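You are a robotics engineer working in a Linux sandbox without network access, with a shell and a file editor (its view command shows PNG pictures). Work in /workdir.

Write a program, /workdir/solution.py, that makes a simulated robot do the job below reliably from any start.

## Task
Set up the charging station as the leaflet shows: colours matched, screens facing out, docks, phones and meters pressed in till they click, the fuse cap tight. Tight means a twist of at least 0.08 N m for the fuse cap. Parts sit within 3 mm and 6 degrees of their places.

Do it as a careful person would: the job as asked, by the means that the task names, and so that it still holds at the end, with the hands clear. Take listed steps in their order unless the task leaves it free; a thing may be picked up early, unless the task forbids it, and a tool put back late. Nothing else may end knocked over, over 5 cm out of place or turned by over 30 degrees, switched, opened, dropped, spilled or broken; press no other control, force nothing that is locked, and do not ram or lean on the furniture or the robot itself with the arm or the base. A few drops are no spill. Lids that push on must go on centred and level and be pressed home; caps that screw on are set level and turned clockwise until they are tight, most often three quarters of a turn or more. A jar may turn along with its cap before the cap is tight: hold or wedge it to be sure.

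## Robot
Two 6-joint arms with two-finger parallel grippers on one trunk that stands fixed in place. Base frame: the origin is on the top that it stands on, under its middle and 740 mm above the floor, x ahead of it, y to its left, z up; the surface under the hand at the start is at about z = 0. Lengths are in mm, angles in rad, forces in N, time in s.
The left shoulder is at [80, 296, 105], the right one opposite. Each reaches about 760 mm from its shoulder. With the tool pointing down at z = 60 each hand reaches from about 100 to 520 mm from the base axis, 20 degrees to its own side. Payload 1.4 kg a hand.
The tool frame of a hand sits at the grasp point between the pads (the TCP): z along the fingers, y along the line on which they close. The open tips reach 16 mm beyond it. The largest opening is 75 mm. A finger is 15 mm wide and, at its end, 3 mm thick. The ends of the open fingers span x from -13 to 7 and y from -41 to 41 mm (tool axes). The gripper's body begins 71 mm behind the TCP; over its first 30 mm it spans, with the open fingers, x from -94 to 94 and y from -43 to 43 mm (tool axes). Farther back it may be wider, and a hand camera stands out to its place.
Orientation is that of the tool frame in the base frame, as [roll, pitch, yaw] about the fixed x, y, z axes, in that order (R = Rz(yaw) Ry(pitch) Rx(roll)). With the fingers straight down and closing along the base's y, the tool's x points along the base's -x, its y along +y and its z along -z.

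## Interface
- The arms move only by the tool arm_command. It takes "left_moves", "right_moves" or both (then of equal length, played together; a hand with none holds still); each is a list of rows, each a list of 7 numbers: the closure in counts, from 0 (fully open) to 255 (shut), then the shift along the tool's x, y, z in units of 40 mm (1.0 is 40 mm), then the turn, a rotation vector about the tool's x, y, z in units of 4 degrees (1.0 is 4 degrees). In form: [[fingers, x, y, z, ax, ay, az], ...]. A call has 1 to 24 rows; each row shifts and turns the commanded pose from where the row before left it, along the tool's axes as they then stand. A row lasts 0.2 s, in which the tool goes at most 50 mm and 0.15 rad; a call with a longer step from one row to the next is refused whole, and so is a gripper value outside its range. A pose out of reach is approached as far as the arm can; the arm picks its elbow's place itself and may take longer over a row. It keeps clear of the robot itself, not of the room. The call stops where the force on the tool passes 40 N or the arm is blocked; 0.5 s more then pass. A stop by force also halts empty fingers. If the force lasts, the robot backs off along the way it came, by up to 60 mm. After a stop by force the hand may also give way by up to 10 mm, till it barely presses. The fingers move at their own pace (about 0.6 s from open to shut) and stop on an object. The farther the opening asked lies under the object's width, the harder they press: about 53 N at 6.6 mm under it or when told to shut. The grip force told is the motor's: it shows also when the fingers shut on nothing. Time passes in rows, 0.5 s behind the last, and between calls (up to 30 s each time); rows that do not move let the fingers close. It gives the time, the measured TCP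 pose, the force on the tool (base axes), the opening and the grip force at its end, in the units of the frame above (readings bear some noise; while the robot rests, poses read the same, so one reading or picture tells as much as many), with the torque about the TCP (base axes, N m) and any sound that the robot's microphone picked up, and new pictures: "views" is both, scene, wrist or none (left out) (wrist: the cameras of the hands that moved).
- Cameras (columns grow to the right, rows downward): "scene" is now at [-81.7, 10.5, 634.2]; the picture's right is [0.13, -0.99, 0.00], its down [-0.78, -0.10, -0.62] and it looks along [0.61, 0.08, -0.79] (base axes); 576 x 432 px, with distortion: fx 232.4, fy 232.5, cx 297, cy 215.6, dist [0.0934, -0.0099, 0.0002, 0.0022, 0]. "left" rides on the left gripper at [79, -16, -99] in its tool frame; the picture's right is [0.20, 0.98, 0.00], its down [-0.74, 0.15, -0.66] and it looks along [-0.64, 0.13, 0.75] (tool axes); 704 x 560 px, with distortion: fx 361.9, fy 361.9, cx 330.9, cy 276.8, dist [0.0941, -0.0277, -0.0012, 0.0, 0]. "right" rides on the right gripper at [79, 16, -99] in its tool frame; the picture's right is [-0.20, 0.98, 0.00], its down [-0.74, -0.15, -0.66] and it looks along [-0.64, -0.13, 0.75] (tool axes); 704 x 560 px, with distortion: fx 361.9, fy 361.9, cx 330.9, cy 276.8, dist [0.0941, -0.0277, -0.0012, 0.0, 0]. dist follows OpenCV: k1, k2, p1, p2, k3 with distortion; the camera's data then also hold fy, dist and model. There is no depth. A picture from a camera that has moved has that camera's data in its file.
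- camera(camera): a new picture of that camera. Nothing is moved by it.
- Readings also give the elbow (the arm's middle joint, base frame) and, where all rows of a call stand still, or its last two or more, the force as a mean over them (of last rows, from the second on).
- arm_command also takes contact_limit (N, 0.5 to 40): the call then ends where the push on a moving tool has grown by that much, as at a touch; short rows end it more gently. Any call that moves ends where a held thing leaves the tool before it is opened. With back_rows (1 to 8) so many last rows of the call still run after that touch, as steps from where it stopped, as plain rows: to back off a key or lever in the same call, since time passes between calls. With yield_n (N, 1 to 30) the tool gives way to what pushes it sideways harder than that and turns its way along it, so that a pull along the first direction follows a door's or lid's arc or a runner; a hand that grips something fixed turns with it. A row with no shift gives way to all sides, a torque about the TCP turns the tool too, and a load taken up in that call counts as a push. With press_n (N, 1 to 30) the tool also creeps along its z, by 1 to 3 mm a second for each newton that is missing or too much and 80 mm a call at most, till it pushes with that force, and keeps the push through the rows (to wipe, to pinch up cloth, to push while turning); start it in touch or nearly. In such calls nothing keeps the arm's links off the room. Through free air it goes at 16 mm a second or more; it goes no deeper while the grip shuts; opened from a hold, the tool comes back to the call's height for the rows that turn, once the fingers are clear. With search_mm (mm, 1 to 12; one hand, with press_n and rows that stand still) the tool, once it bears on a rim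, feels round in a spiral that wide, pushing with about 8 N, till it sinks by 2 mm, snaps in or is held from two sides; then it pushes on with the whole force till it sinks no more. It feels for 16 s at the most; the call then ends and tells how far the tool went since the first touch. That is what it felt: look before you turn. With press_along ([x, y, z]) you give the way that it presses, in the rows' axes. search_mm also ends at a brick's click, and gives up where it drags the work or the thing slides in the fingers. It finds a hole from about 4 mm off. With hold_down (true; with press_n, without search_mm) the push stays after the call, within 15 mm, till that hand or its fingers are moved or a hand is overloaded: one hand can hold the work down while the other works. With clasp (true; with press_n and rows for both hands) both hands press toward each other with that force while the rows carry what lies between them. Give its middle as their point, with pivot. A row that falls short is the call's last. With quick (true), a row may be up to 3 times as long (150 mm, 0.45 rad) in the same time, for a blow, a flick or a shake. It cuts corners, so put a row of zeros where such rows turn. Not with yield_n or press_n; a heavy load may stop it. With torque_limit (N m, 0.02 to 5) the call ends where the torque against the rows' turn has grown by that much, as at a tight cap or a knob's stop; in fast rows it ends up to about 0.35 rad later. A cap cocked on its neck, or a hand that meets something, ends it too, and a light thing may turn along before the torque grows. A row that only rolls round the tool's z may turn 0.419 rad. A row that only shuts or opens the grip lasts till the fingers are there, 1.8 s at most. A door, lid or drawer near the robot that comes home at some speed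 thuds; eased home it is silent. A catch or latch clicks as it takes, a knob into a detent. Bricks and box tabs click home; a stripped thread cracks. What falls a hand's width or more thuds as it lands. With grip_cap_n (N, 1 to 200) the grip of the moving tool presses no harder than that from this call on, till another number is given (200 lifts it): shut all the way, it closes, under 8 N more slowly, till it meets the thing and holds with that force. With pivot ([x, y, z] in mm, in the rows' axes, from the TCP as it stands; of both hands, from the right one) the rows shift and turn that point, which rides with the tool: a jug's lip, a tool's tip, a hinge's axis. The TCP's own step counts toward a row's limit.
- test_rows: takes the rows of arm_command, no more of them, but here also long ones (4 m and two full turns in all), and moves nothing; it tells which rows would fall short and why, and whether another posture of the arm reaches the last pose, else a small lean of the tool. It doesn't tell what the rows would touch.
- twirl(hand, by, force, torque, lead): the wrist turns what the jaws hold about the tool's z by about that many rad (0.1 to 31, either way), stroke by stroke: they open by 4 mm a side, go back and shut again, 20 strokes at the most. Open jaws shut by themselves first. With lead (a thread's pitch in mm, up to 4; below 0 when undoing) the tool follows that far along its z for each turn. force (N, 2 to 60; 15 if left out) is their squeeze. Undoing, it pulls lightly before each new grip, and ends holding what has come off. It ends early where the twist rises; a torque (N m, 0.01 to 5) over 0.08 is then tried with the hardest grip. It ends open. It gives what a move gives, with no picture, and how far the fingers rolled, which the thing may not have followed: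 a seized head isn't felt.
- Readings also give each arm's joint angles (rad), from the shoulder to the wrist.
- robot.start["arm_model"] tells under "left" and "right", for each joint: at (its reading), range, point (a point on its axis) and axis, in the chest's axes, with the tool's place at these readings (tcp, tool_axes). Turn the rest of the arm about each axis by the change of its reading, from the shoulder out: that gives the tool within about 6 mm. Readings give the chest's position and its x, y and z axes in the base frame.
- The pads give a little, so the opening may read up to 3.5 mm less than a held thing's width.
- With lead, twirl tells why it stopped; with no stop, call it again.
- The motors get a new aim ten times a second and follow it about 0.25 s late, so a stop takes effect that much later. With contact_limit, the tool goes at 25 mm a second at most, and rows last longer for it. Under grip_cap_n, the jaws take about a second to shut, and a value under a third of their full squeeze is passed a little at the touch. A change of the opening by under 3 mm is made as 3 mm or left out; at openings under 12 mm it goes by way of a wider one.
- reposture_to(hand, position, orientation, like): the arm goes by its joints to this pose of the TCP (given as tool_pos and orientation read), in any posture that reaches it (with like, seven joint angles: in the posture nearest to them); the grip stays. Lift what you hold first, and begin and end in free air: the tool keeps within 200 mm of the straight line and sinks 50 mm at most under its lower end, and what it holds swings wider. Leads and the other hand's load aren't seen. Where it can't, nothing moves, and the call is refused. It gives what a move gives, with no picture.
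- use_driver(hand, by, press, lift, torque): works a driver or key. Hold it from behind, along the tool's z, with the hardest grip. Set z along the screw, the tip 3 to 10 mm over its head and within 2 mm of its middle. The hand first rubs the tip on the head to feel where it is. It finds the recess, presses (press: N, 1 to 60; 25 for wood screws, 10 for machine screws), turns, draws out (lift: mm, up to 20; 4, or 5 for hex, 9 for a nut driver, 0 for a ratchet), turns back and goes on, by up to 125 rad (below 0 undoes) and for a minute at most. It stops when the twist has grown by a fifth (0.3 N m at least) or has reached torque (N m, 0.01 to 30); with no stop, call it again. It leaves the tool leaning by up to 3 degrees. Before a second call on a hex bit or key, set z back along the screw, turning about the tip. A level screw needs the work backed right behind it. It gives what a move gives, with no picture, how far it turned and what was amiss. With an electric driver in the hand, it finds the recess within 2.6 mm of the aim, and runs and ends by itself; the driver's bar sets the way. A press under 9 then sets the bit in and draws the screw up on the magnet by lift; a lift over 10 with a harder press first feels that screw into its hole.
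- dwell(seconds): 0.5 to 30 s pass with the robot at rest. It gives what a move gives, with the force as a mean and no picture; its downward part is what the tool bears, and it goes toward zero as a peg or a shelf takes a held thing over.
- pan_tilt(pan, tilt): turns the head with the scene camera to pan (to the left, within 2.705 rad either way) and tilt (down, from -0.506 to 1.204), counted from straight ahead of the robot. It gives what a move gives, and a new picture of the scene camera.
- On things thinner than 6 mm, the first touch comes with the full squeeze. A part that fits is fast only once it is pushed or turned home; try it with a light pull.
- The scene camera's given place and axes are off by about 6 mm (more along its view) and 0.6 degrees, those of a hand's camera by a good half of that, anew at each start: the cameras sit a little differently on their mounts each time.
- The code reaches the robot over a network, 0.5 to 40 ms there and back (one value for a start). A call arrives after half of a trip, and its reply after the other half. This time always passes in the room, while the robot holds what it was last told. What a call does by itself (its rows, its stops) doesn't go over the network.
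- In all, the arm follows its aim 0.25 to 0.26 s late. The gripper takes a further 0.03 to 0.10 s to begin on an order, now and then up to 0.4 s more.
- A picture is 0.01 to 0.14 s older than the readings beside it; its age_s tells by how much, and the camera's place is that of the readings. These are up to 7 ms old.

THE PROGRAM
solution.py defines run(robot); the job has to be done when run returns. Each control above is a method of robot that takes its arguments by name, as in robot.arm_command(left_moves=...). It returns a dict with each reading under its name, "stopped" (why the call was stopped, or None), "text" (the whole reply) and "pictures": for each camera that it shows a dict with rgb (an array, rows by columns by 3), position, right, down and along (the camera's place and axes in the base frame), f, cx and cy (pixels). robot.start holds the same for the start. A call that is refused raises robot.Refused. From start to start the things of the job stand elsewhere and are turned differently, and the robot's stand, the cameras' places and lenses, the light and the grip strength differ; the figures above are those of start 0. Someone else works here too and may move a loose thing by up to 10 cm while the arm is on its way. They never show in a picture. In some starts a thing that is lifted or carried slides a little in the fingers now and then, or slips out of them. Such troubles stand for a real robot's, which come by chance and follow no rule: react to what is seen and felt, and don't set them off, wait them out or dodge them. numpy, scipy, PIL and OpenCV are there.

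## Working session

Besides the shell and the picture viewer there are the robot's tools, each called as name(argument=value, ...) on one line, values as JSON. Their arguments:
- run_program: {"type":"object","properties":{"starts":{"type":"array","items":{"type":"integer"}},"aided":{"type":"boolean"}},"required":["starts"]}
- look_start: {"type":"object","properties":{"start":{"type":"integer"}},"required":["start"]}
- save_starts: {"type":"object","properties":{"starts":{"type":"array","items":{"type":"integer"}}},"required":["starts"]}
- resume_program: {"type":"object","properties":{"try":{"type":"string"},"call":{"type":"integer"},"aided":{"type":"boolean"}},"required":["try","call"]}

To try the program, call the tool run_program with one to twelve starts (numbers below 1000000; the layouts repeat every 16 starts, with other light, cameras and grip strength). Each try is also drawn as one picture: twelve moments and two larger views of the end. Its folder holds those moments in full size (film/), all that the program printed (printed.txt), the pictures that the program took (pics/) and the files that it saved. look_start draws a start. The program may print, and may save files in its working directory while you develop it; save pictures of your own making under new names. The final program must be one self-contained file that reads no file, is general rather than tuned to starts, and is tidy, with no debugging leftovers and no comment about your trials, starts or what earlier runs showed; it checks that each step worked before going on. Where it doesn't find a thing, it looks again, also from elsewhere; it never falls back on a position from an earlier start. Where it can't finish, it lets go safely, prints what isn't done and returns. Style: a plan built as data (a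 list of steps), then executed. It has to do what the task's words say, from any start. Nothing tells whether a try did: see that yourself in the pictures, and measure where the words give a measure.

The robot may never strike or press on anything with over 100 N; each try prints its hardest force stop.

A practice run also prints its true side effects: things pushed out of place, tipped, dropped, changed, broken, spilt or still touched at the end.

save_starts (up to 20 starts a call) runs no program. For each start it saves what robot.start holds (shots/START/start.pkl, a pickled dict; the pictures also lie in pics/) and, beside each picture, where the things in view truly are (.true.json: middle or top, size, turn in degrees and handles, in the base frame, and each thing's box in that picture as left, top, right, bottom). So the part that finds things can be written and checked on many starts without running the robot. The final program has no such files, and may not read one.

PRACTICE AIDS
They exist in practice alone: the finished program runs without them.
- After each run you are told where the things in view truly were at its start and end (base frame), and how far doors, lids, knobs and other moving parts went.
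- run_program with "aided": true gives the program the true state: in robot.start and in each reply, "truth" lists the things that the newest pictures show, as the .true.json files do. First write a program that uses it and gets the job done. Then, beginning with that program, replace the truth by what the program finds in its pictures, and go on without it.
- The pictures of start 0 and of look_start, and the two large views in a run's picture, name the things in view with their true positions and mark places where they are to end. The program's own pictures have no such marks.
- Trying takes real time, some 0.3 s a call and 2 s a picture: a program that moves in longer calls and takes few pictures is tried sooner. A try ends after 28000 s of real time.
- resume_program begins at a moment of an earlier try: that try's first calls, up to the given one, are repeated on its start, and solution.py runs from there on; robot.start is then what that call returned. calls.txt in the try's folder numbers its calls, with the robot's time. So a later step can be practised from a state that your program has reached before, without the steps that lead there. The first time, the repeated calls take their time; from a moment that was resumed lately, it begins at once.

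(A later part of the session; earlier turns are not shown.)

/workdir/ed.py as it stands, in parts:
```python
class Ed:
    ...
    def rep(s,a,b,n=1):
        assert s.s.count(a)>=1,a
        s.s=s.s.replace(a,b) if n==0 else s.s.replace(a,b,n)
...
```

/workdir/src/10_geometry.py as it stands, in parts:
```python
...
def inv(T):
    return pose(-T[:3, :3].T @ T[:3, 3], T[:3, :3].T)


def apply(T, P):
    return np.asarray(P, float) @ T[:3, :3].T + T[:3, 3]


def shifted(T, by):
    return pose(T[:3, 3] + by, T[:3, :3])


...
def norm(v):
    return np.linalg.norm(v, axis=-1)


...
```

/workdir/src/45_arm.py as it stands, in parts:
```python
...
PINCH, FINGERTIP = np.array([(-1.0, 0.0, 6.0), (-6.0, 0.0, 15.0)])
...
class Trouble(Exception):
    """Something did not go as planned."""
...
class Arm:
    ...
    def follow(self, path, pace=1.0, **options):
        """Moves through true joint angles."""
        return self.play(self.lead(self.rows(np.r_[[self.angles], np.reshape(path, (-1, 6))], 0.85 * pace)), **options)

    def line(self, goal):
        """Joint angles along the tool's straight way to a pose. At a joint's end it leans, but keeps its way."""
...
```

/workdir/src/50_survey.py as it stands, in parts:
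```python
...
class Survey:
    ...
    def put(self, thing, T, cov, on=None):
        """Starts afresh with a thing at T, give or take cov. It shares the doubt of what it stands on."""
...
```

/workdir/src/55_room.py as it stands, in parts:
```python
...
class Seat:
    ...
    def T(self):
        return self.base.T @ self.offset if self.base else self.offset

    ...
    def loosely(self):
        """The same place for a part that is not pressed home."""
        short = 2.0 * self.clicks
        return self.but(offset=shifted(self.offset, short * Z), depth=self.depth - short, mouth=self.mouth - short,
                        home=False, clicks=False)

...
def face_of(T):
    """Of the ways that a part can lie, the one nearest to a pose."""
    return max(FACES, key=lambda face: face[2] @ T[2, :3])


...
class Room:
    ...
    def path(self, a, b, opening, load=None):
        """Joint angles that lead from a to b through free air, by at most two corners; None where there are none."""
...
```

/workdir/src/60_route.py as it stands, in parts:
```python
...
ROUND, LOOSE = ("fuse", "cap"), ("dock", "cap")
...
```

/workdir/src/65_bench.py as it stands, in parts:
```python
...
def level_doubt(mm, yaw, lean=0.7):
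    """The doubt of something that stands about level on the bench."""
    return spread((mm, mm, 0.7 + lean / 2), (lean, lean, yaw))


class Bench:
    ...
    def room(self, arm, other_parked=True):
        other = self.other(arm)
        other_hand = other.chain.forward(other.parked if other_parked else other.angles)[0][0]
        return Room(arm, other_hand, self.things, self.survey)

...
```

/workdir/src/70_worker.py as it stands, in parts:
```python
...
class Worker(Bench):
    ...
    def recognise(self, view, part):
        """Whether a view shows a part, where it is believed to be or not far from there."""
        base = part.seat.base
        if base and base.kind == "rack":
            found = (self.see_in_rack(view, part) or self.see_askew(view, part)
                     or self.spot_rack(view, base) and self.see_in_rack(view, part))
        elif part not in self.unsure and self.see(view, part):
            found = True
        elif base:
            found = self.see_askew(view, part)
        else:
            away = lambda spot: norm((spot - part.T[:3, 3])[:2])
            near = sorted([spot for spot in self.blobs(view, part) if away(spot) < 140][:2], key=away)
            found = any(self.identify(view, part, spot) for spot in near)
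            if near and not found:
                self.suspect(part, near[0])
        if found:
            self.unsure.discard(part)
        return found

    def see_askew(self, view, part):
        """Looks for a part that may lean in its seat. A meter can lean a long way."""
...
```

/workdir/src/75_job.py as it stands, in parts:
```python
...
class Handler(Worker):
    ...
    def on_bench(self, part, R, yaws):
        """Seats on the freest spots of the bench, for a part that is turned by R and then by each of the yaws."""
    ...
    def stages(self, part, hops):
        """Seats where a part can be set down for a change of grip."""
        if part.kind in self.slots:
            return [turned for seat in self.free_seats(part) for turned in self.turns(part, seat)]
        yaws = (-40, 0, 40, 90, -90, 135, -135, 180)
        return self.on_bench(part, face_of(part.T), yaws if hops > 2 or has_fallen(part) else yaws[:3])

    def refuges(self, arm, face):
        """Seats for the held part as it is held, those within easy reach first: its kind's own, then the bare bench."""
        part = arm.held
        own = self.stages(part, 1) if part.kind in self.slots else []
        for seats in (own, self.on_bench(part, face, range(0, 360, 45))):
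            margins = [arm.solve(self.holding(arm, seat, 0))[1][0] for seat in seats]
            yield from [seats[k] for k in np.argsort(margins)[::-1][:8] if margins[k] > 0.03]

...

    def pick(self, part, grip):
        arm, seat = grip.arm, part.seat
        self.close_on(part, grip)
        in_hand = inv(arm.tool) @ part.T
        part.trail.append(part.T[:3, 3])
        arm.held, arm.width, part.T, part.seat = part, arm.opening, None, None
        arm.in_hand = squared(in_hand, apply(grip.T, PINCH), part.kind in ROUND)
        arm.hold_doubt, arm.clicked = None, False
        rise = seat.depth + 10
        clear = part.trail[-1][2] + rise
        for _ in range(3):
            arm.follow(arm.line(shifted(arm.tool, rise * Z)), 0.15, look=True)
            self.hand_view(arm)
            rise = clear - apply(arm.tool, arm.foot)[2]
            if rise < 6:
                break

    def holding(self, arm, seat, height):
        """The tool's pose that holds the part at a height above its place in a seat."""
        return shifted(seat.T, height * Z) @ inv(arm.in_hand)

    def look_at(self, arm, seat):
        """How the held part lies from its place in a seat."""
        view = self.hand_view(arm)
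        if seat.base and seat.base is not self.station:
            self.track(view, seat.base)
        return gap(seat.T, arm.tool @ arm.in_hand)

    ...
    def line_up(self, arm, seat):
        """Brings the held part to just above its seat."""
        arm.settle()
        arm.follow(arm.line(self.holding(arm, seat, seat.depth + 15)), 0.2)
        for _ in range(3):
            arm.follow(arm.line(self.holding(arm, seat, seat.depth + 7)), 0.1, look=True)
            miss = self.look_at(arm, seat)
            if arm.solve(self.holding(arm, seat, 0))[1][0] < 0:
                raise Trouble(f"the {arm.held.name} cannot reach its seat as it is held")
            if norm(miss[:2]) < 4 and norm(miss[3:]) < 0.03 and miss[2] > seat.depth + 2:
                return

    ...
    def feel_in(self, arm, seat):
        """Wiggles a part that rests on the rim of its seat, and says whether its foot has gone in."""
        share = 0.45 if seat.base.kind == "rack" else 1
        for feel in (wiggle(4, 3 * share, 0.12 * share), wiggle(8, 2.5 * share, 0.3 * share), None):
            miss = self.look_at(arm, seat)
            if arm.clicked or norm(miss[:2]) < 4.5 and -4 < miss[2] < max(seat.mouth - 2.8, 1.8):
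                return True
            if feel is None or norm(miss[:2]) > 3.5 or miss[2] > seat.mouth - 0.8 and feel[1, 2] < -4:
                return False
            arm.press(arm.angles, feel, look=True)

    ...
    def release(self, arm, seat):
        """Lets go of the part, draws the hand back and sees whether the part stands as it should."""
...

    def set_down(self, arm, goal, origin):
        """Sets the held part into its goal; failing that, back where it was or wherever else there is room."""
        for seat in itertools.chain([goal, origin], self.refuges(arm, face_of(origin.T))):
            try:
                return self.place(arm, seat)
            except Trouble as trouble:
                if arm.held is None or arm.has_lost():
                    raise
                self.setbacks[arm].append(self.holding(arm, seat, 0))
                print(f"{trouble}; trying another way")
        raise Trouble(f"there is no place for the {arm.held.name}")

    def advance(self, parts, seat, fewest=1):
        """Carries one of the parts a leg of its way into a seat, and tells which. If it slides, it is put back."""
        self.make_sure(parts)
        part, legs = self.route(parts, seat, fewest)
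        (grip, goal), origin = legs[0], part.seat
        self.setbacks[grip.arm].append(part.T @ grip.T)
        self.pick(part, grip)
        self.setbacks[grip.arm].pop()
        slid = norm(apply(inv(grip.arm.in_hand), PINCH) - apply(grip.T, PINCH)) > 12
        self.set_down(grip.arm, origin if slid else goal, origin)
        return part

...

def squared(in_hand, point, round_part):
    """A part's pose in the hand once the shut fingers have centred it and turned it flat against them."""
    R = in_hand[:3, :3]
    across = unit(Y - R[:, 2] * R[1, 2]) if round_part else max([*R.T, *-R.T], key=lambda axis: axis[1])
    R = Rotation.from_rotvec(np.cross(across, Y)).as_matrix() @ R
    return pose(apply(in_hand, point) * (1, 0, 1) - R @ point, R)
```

```bash
cd /workdir && cat src/60_route.py src/35_spot.py | cut -c1-170
```

```text
# ---------------------------------------------------------------- choosing grips

# For each kind of part: the points where it is pinched, the best tilt of the hand, and its width
# across y and across x where it may be gripped that way.
HANDLING = {
    "fuse": ([(0, 0, 30)], 25, 6.3, None), "cap": ([(0, 0, 17)], 20, 22, None),
    "rest": ([(0, 0, 68), (0, 0, 54), (0, 0, 42)], 24, 50, None), "dock": ([(-3, 0, 25), (5, 0, 24)], 32, 40, 28),
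    "phone": ([(0, 0, 88), (0, 0, 100), (0, 0, 74)], 24, 58, None), "meter": ([(0, 0, 48)], 32, 24, None),
}
ROUND, LOOSE = ("fuse", "cap"), ("dock", "cap")
REGRIP, UNSEEN, TUMBLE = 2.0, 0.6, 66
BULGES = np.array([(87, 0, -108, 26), (-95, 0, -58, 2), (-89, 0, -68, 9)])


class Grip:
    """A way for one arm to hold a part: T is the tool's pose in the part's frame."""

    def __init__(self, arm, T, width, cost, play=11):
        self.arm, self.T, self.width, self.cost = arm, T, width, cost
        self.opening = min(width + play, WIDEST)


def grips_for(part, arm):
    points, best, wide, deep = HANDLING[part.kind]
    headings = range(0, 360, 15) if part.kind in ROUND else range(0, 360, 90 if deep else 180)
    grips = []
    for heading, tilt, (k, point) in itertools.product(headings, range(0, 70, 4), enumerate(points)):
        T = pose(point, tool_axes(heading, tilt)) @ pose(-PINCH)
        width = deep if deep and heading % 180 else wide
        cost = ((tilt - best) / 25) ** 2 + (0.8 if deep else 0.1) * k + 0.3 * (width != wide)
        grips.append(Grip(arm, T, width, cost))
    return grips


def side_grips(part, arm, up, ahead, leans, offset, play=11):
    """Grips on a part that lies with its axis up on top. They lean toward its axis ahead, offset from its middle."""
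    axis = np.cross(ahead, up)
    grips = []
    for lean, across in itertools.product(leans, (axis, -axis)):
        along = -rot(axis, -np.radians(lean)) @ up
        T = pose(part.middle + offset, np.c_[np.cross(across, along), across, along]) @ pose(-PINCH)
        cost = ((lean - np.mean(leans)) / 40) ** 2 + norm(offset) / 10
        grips.append(Grip(arm, T, np.ptp(part.corners @ axis), cost, play))
    return grips


def tumbling_grips(part, arm, up, ahead):
    return side_grips(part, arm, up, ahead, range(-15, 48, 3), 5 * up + 4 * ahead)


def narrow_grips(part, arm, up):
    """Grips of all sorts, hardly opened, to get a part out of a tight spot."""
    return [grip for ahead in np.eye(3)[abs(up) < 0.5] for high, aside in itertools.product((5, 11), (-8, 0, 8))
            for grip in side_grips(part, arm, up, ahead, range(-40, 41, 8), high * up + aside * ahead, 7)]


def has_fallen(part):
    return lean_of(part.T) > np.pi / 4


def foot_in_sight(grip):
    """Whether the hand's camera sees the foot of a part that is held this way, and what lies just under it."""
    Q = apply(inv(grip.arm.mount) @ inv(grip.T), (0, 0, -8))
    return -Q[1] / Q[2] < 0.68


class Router:
    """Finds the grips, and places for a change of grip, by which a part gets from where it is into a seat."""

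    def __init__(self, part, grips, goals, rooms, setbacks):
        self.part, self.grips, self.goals, self.rooms, self.setbacks = part, grips, goals, rooms, setbacks
        self.poses = np.array([grip.T for grip in grips])
        self.owned = {arm: np.array([grip.arm is arm for grip in grips]) for arm in rooms}

    def reach_costs(self, T, seat):
        """For each grip on the part at T: a cost that grows near the ends of reach and near poses that failed."""
        cost, placed = np.full(len(self.grips), np.inf), T @ self.poses
        lowest = (placed[:, 2, :3] @ BULGES[:, :3].T + placed[:, 2, 3:] - BULGES[:, 3]).min(1)
        for arm, own in self.owned.items():
            these = own & (lowest > MAT + 4)
            if not these.any():
                continue
            tools, raised = placed[these], placed[these]
            raised[:, 2, 3] += seat.depth + 15
            q, margin = arm.solve(np.r_[tools, raised])
            crook, margin = np.reshape([arm.chain.crook(q), margin], (2, 2, -1)).min(1)
            least = 0.04 if seat.base or seat is self.part.seat else 0.08
            strain = np.exp(-margin.clip(0) / 0.12) + 2 * np.exp((STRAIGHT + 0.05 - crook) / 0.1)
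            cost[these] = np.where(margin > least, strain, np.inf)
            for failed in self.setbacks[arm]:
                off = tools - failed
                apart = norm(off[:, :3, 3]) / 40 + norm(off[:, :3, :3].reshape(-1, 9)) / 0.7
                cost[these] += 3 * np.exp(-apart ** 2)
        return cost

    def crowding(self, T, seat, usable):
        """For each usable grip on the part at T: a cost for what is near the hand, blinds it or limits its push."""
        cost = np.full(len(self.grips), np.inf)
        for arm, opening in {(grip.arm, grip.opening) for grip in self.grips}:
            these = usable & np.array([grip.arm is arm and grip.opening == opening for grip in self.grips])
            if these.any():
                room, tools = self.rooms[arm], T @ self.poses[these]
                q = arm.solve(tools)[0]
                clear = room.clearance(q, opening, without=[self.part])
                sight = np.c_[np.linspace(arm.mount[:3, 3], 16 * Z, 13)[2:-2], np.zeros(9)]
                blind = room.distance(tools, sight, [self.part], 1.0) < 0
                weak = room.push_lacking(q, T[:3, 3], opening - 11) if seat.clicks else 0
                cost[these] = np.where(clear > 1.0, 1.5 * np.exp(-clear / 4) + 1.5 * blind + 0.12 * weak, np.inf)
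        if seat.base and seat is not self.part.seat:
            cost += [(seat.base.kind == "rack") + (0 if foot_in_sight(grip) else 2.5) for grip in self.grips]
        return cost

    def open_to(self, T, seat, grip):
        """Whether the hand gets to and from the part at T, both empty and loaded."""
        room = self.rooms[grip.arm].with_thing(self.part, T)
        depth = max(seat.depth, MAT - apply(T, self.part.corners)[:, 2].min())
        return bool(room.way_out(T @ grip.T, grip.opening)
                    and room.way_out(T @ grip.T, grip.width, (self.part, inv(grip.T)), depth + 5))

    def route(self, stages, hops):
        """The cost and the legs (grip, seat) of the cheapest way into one of the goal seats."""
        seats = [self.part.seat, *self.goals, *stages]
        poses = [self.part.T] + [seat.T for seat in seats[1:]]
        costs = np.array([self.reach_costs(T, seat) + UNSEEN for T, seat in zip(poses, seats)])
        own = np.array([grip.cost for grip in self.grips])
        looked, opened = set(), set()
        for _ in range(900):
            cost, legs = self.cheapest(costs, own, len(self.goals), hops)
            if not np.isfinite(cost):
                break
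            visits = [(at, g) for g, *ends in legs for at in ends]
            fresh = [at for at, _ in visits if at not in looked]
            if fresh:
                at = fresh[0]
                costs[at] += self.crowding(poses[at], seats[at], np.isfinite(costs[at])) - UNSEEN
                looked.add(at)
                continue
            for at, g in visits:
                if (at, g) not in opened and not self.open_to(poses[at], seats[at], self.grips[g]):
                    costs[at, g] = np.inf
                    break
                opened.add((at, g))
            else:
                return cost + REGRIP * (hops - 1), [(self.grips[g], seats[end]) for g, _, end in legs]
        return np.inf, []

    @staticmethod
    def cheapest(costs, own, goals, hops):
        """The cost and the legs (grip, from, to) of the cheapest way from place 0 to one of the places 1 to goals."""
        so_far, history = np.r_[0, np.full(len(costs) - 1, np.inf)], []
        for _ in range(hops):
            picks = so_far[:, None] + costs + own
            puts = picks.min(0) + costs
            history.append((picks.argmin(0), puts.argmin(1)))
            so_far = puts.min(1)
            at, best = 1 + so_far[1:1 + goals].argmin(), so_far[1:1 + goals].min()
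            so_far[:1 + goals] = np.inf
        legs = []
        for origins, grips in history[::-1]:
            legs.insert(0, (grips[at], origins[grips[at]], at))
            at = legs[0][1]
        return best, legs


# ---------------------------------------------------------------- spotting things in a wide view

BENCH = np.array([[40, -520], [680, 720]])


def colour_maps(view):
    """For each kind of surface, how much each pixel looks like it."""
    if not hasattr(view, "maps"):
        r, g, b = np.log(view.image + 0.03).transpose(2, 0, 1)
        u, v, bright = r - g, b - g, view.image.max(2)
        ramp = lambda x, low, high: np.clip((x - low) / (high - low), 0, 1).astype(np.float32)
        maps = {"red": ramp(u - 0.7 * abs(v), 0.15, 0.45), "yellow": ramp(-v - 2.5 * abs(u - 0.17), 0.15, 0.5),
                "green": ramp(np.minimum(-0.62 * u, -v), 0.07, 0.22), "blue": ramp(np.minimum(v, 0.25 - u), 0.21, 0.38)}
        maps["colour"] = np.max(list(maps.values()), 0)
        maps["dark"] = ramp(-bright, -0.48, -0.3) * (1 - maps["colour"])
        maps["white"] = ramp(bright, 0.4, 0.62) * ramp(-np.hypot(u, v), -0.25, -0.12)
        maps["ground"] = (1 - maps["dark"]) * (1 - maps["colour"])
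        view.maps = maps
    return view.maps


def station_sketch():
    patches = [(HOUSING.solids[0].points, "white"), (box((-43.2, -43), (-183, 147), (-28, -7)).points, "dark")]
    for bay, y in BAYS.items():
        patches += [(box((17, 45), (y - 20, y + 20), 0.1).points, "dark"), (label(bay).points, bay)]
    return patches


def rack_sketch(kind, feet):
    """Coloured patches, the farthest first, that look like a rack with things at these feet from the robot's side."""
    a, b, h = RACKS[kind][0]
    contents = {"phone": [(box(5, 29, (24, 124)), "colour"), (box((-5.2, -5), 24, (24, 117)), None)],
                "rest": [(box(2, 25, (20, 85)), "white")],
                "meter": [(box(6, 12, (12, 62)), "white"), (box((-6.2, -6), 9, (18, 55)), None)]}[kind]
    patches = [(box(a + 14, b + 14, (0, h)).points, "ground"), (box(a + 4, b + 4, (0, h + 3)).points, None),
               (box(a, b, (0, h)).points, "dark")]
    return patches + [(solid.points + foot, look) for foot in sorted(feet, key=lambda p: -p[0])
                      for solid, look in contents]


def match_sketch(view, patches, T, reach):
    """Slides a sketch drawn at T over the picture. Gives the best score and the pose that goes with it."""
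    outlines = [view.project(apply(T, points)) for points, _ in patches]
    low = np.floor(np.concatenate(outlines).min(0)).astype(int)
    size = np.ceil(np.concatenate(outlines).max(0)).astype(int) - low + 1
    if size.max() > 1.2 * view.size.max():
        return 0.0, T
    looks = sorted({look for _, look in patches if look})
    canvas = np.zeros(size[::-1], np.uint8)
    for outline, (_, look) in zip(outlines, patches):
        hull = cv2.convexHull(np.rint((outline - low) * 8).astype(np.int32))
        cv2.fillConvexPoly(canvas, hull, looks.index(look) + 1 if look else 0, shift=3)
    window = np.float32([[1, 0, reach - low[0]], [0, 1, reach - low[1]]])
    score = np.zeros((2 * reach + 1, 2 * reach + 1))
    for k, look in enumerate(looks):
        mask = (canvas == k + 1).astype(np.float32)
        area = cv2.warpAffine(colour_maps(view)[look], window, tuple(size + 2 * reach), flags=cv2.INTER_NEAREST)
        score += np.log(0.05 + cv2.matchTemplate(area, mask, cv2.TM_CCORR).clip(0) / max(mask.sum(), 1)) / len(looks)
    _, best, _, at = cv2.minMaxLoc(score)
    return np.exp(best), pose(view.on_level(view.project(T[:3, 3]) + at - reach, T[2, 3])[0], T[:3, :3])


def spot_sketch(view, patches, level, yaws, around=None):
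    """The best few poses of a sketch anywhere on the bench, or near a point, the best first."""
    cell = int(view.focus[0] / 6)
    uv = np.mgrid[cell // 2:view.size[0]:cell, cell // 2:view.size[1]:cell].reshape(2, -1).T
    spots = view.on_level(uv, level)
    spots = spots[((spots[:, :2] > BENCH[0] + (60, 0)) & (spots[:, :2] < BENCH[1] - (90, 0))).all(1)]
    if around is not None:
        spots = spots[norm(spots[:, :2] - around[:2]) < 220]
    tries, found = [match_sketch(view, patches, flat_pose(*spot, yaw), cell // 2 + 3)
                    for spot in spots for yaw in np.radians(yaws)], []
    while tries and len(found) < 4:
        best = max(tries, key=lambda t: t[0])
        tries = [t for t in tries if norm(t[1][:3, 3] - best[1][:3, 3]) > 30]
        for turn in (0.16, 0.08, 0.04):
            best = max((match_sketch(view, patches, best[1] @ pose(R=rot(Z, k * turn)), 5) for k in (-1, 0, 1)),
                       key=lambda t: t[0])
        found.append(best)
    return [T for score, T in sorted(found, key=lambda t: -t[0]) if score > 0.3 and T[0, 3] > BENCH[0, 0] + 90]


def shake_sketch(view, patches, T, cov):
    """The best few poses of a sketch that is believed to be at T, give or take cov."""
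    chance, found = np.random.default_rng(0), [(0.0, T)]
    for share, count, reach in ((1.2, 60, 45), (0.4, 40, 14), (0.15, 24, 6)):
        shakes = chance.multivariate_normal(np.zeros(6), cov, count) * share
        found += [match_sketch(view, patches, best @ step(d), reach)
                  for d, (_, best) in zip(shakes, itertools.cycle(found))]
        found = sorted(found, key=lambda f: -f[0])[:4]
    return [T for score, T in found if score > 0.2]


class Patch:
    """The pixels of a view round a spot on the ground, to judge poses of a thing of one colour by.

    Left out are those where other things stand in front, and those where things of the same colour lie behind.
    """

    def __init__(self, view, spot, radius, colour, others, alike):
        self.eye, point = view.T[:3, 3], spot + 13 * Z
        reach = radius * view.focus[0] / apply(inv(view.T), point)[2]
        grid = np.mgrid[-1:1:90j, -1:1:90j].reshape(2, -1).T
        uv = view.project(point) + 1.2 * reach * grid[norm(grid) < 1]
        ends = view.on_level(uv, spot[2] - 2)
        free = view.holds(uv) & ~view.hidden(view.on_level(uv, point[2] + 8), others) & ~view.hidden(ends, alike)
        self.ends = ends[free]
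        self.colour = view.sample(uv[None], colour_maps(view)[colour])[0, free]
        self.light = np.log(view.sample(uv[None])[0, free].max(1) + 0.03)

    def misfit(self, shape, T):
        """The share of the thing's area that a pose leaves unexplained: by colour, and by even light on each face."""
        eye, ends = apply(inv(T), self.eye), apply(inv(T), self.ends)
        nearest, side, filled = np.ones(len(ends)), np.zeros(len(ends), int), np.zeros(len(ends))
        for solid in shape.solids:
            share, face = solid.entry(eye, ends)
            front = share < nearest
            sides = (np.c_[solid.planes[:, :3], -solid.planes[:, :3]]).argmax(1)
            nearest[front], side[front], filled[front] = share[front], sides[face[front]], solid.tone in COLOURS
        weight = filled * self.colour
        even = np.bincount(side, weight * self.light, 6) / (np.bincount(side, weight, 6) + 1e-6)
        uneven = weight * np.minimum((self.light - even[side]) ** 2 / 0.3 ** 2, 1)
        return ((filled - self.colour) ** 2 + 0.3 * uneven).sum() / (self.colour.sum() + 1)


def spot_blobs(view, look, size, level, known):
    """Places of patches of one look and about this size, the best first. known: (points, margin) to leave out."""
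    mask = (colour_maps(view)[look] > 0.5).astype(np.uint8)
    for points, margin in known:
        inside = apply(inv(view.T), points)[:, 2] > 10
        if inside.sum() > 2:
            hull = cv2.convexHull(np.rint(view.project(points[inside])).astype(np.int32))
            cv2.fillConvexPoly(mask, hull, 0)
            width = int(2 * margin * view.focus[0] / norm(points.mean(0) - view.T[:3, 3]))
            cv2.polylines(mask, [hull], True, 0, max(1, width))
    _, _, stats, middles = cv2.connectedComponentsWithStats(cv2.morphologyEx(mask, cv2.MORPH_OPEN, np.ones((2, 2))))
    found = []
    for (_, _, wide, high, area), uv in zip(stats[1:], middles[1:]):
        spot = view.on_level(uv, level)[0]
        depth = apply(inv(view.T), spot)[2]
        share = area * (depth / view.focus[0] / size) ** 2 * depth / norm(spot - view.T[:3, 3])
        if (spot[:2] > BENCH[0]).all() and (spot[:2] < BENCH[1]).all() and 0.04 < share < 2.5:
            found.append((np.exp(-abs(np.log(share))) * min(1, area / max(wide, high) ** 2 / 0.5), spot))
    return [spot for _, spot in sorted(found, key=lambda f: -f[0])]
```

```bash
cd /workdir && cp -r src src_034 && cat > /tmp/e.py <<'EOF'
import sys; sys.path.insert(0,'/workdir')
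from ed import Ed
with Ed('75_job.py') as e:
    e.rep('''    def pick(self, part, grip):
        arm, seat = grip.arm, part.seat
''','''    def pick(self, part, grip):
        """Lifts a part out of its seat. One that slides in the fingers and is left behind is set down again."""
        arm, seat = grip.arm, part.seat
''')
    e.rep('''            rise = clear - apply(arm.tool, arm.foot)[2]
            if rise < 6:
                break
''','''            rise = clear - apply(arm.tool, arm.foot)[2]
            if rise < 6:
                break
            if rise > 10 and has_slid(grip):
                arm.follow(arm.line(self.holding(arm, seat, 0)), 0.1)
                self.release(arm, seat.loosely())
                raise Trouble(f"the {part.name} slid in the fingers")
''')
    e.rep('''            miss = self.look_at(arm, seat)
            if arm.clicked or norm(miss[:2]) < 4.5''','''            miss = self.look_at(arm, seat)
            if seat.base.kind == "rack" and 4.5 <= norm(miss[:2]) < 15 and -4 < miss[2] < seat.mouth - 8:
                self.put(seat.base, shifted(seat.base.T, seat.T[:3, :2] @ miss[:2]), level_doubt(3, 2))
                return True
            if arm.clicked or norm(miss[:2]) < 4.5''')
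    e.rep('''        """Wiggles a part that rests on the rim of its seat, and says whether its foot has gone in."""''',
          '''        """Wiggles a part on the rim of its seat and says whether it has gone in. A rack may be dragged along."""''')
    e.rep('''    def set_down(self, arm, goal, origin):
        """Sets the held part into its goal; failing that, back where it was or wherever else there is room."""
        for seat in itertools.chain([goal, origin], self.refuges(arm, face_of(origin.T))):
''','''    def set_down(self, arm, seats, face):
        """Sets the held part into the first of the seats that takes it, or else wherever there is room."""
        for seat in itertools.chain(seats, self.refuges(arm, face)):
''')
    e.rep('''        slid = norm(apply(inv(grip.arm.in_hand), PINCH) - apply(grip.T, PINCH)) > 12
        self.set_down(grip.arm, origin if slid else goal, origin)
''','''        self.set_down(grip.arm, (origin, goal) if has_slid(grip) else (goal, origin), face_of(origin.T))
''')
    e.rep('''        own = self.stages(part, 1) if part.kind in self.slots else []
        for seats in (own, self.on_bench(part, face, range(0, 360, 45))):
''','''        own = self.stages(part, 1) if part.kind in self.slots else []
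        firm, light = ([seat for seat in own if seat.base.kind == kind] for kind in ("station", "rack"))
        for seats in (firm, light, self.on_bench(part, face, range(0, 360, 45))):
''')
    e.rep('''those within easy reach first: its kind's own, then the bare bench."""''','''those within easy reach first: holes, slots, the bare bench."""''')
    e.rep('''def squared(in_hand, point, round_part):''','''def has_slid(grip):
    """Whether the held part is pinched a long way from where the grip was to take it."""
    return norm(apply(inv(grip.arm.in_hand), PINCH) - apply(grip.T, PINCH)) > 12


def squared(in_hand, point, round_part):''')
with Ed('70_worker.py') as e:
    e.rep('''        elif base:
            found = self.see_askew(view, part)''','''        elif base or part.kind not in LOOSE:
            found = self.see_askew(view, part)''')
EOF
python /tmp/e.py && python build.py && awk 'length>120 {print FILENAME": "FNR}' src/*.py; cat src/10_geometry.py | sed -n 1,75p; cat exp_drop.py
```

```text
2575 lines

# ---------------------------------------------------------------- geometry

X, Y, Z = np.eye(3)
DOWN = np.diag([-1.0, 1.0, -1.0])


def rot(axis, angle):
    """Rotation matrix (or a stack of them) about a unit axis."""
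    return Rotation.from_rotvec(np.multiply.outer(angle, np.asarray(axis, float))).as_matrix()


def pose(p=(0, 0, 0), R=None):
    T = np.eye(4)
    T[:3, 3] = p
    if R is not None:
        T[:3, :3] = R
    return T


def flat_pose(x, y, z, yaw=0.0):
    return pose((x, y, z), rot(Z, yaw))


def inv(T):
    return pose(-T[:3, :3].T @ T[:3, 3], T[:3, :3].T)


def apply(T, P):
    return np.asarray(P, float) @ T[:3, :3].T + T[:3, 3]


def shifted(T, by):
    return pose(T[:3, 3] + by, T[:3, :3])


def step(d):
    """The pose that a shift and a rotation vector make."""
    return pose(d[:3], Rotation.from_rotvec(d[3:]).as_matrix())


def gap(A, B):
    """Shift and rotation vector from pose A to pose B, in A's axes."""
    D = inv(A) @ B
    return np.r_[D[:3, 3], Rotation.from_matrix(D[:3, :3]).as_rotvec()]


def between(A, B, share):
    return A @ step(gap(A, B) * share)


def yaw_of(T):
    return np.arctan2(T[1, 0], T[0, 0])


def lean_of(T):
    return np.arccos(np.clip(T[2, 2], -1, 1))


def wrap(a):
    return (a + np.pi) % (2 * np.pi) - np.pi


def norm(v):
    return np.linalg.norm(v, axis=-1)


def unit(v):
    v = np.asarray(v, float)
    return v / (norm(v)[..., None] + 1e-12)


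def skew(v):
    return np.cross(np.eye(3), v)

class Dropper:
    def __init__(s,r,n): s.r=r;s.start=r.start;s.Refused=r.Refused;s.count=None;s.rng=np.random.default_rng(n);s.done=set();s.job=None;s.D={}
    def __getattr__(s,name): return getattr(s.r,name)
    def arm_command(s,**k):
        side='left' if 'left_moves' in k else 'right';rows=k[side+'_moves']
        arm=s.job and s.job.arms[side=='right']
        if not(arm and arm.held and arm.held.kind=='dock' and arm.held.name not in s.done):return s.r.arm_command(**k)
        D=s.D.setdefault(arm.held.name,s.rng.choice([6,12,20,35,60,90]));home=s.job.seats['dock',arm.held.name.split()[0]].T[:3,3]
        T=arm.tool;count=None
        for i,r in enumerate(rows):
            T=T@step(np.array(r[1:])*np.repeat([40,np.radians(4)],3));p=apply(T,arm.foot)
            if norm((p-home)[:2])<D and p[2]>home[2]+10:count=i;break
        if count is None:return s.r.arm_command(**k)
        cut=[list(r) for r in rows[:count+2]]
        for r in cut[count:]:r[0]=255*(1-(arm.width+7)/75)
        s.done.add(arm.held.name)
        s.r.arm_command(**{side+'_moves':cut[:24],'views':'none'})
        rep=s.r.arm_command(**{side+'_moves':[[255,0,0,0,0,0,0]],'views':'none'})
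        return {**rep,'stopped':'left'}
def experiment(robot,n):
    robot=Dropper(robot,n)
    job=Job(robot);robot.job=job
    job.attempt(Step("surveying the bench", job.survey_bench, ()))
    P=job.plan()
    undone=[st.what for stage in (P[0],P[4],P[5],P[6],P[9]) for st in job.work_through(stage)]
    _print('drops',len(robot.done),'undone',undone)
```

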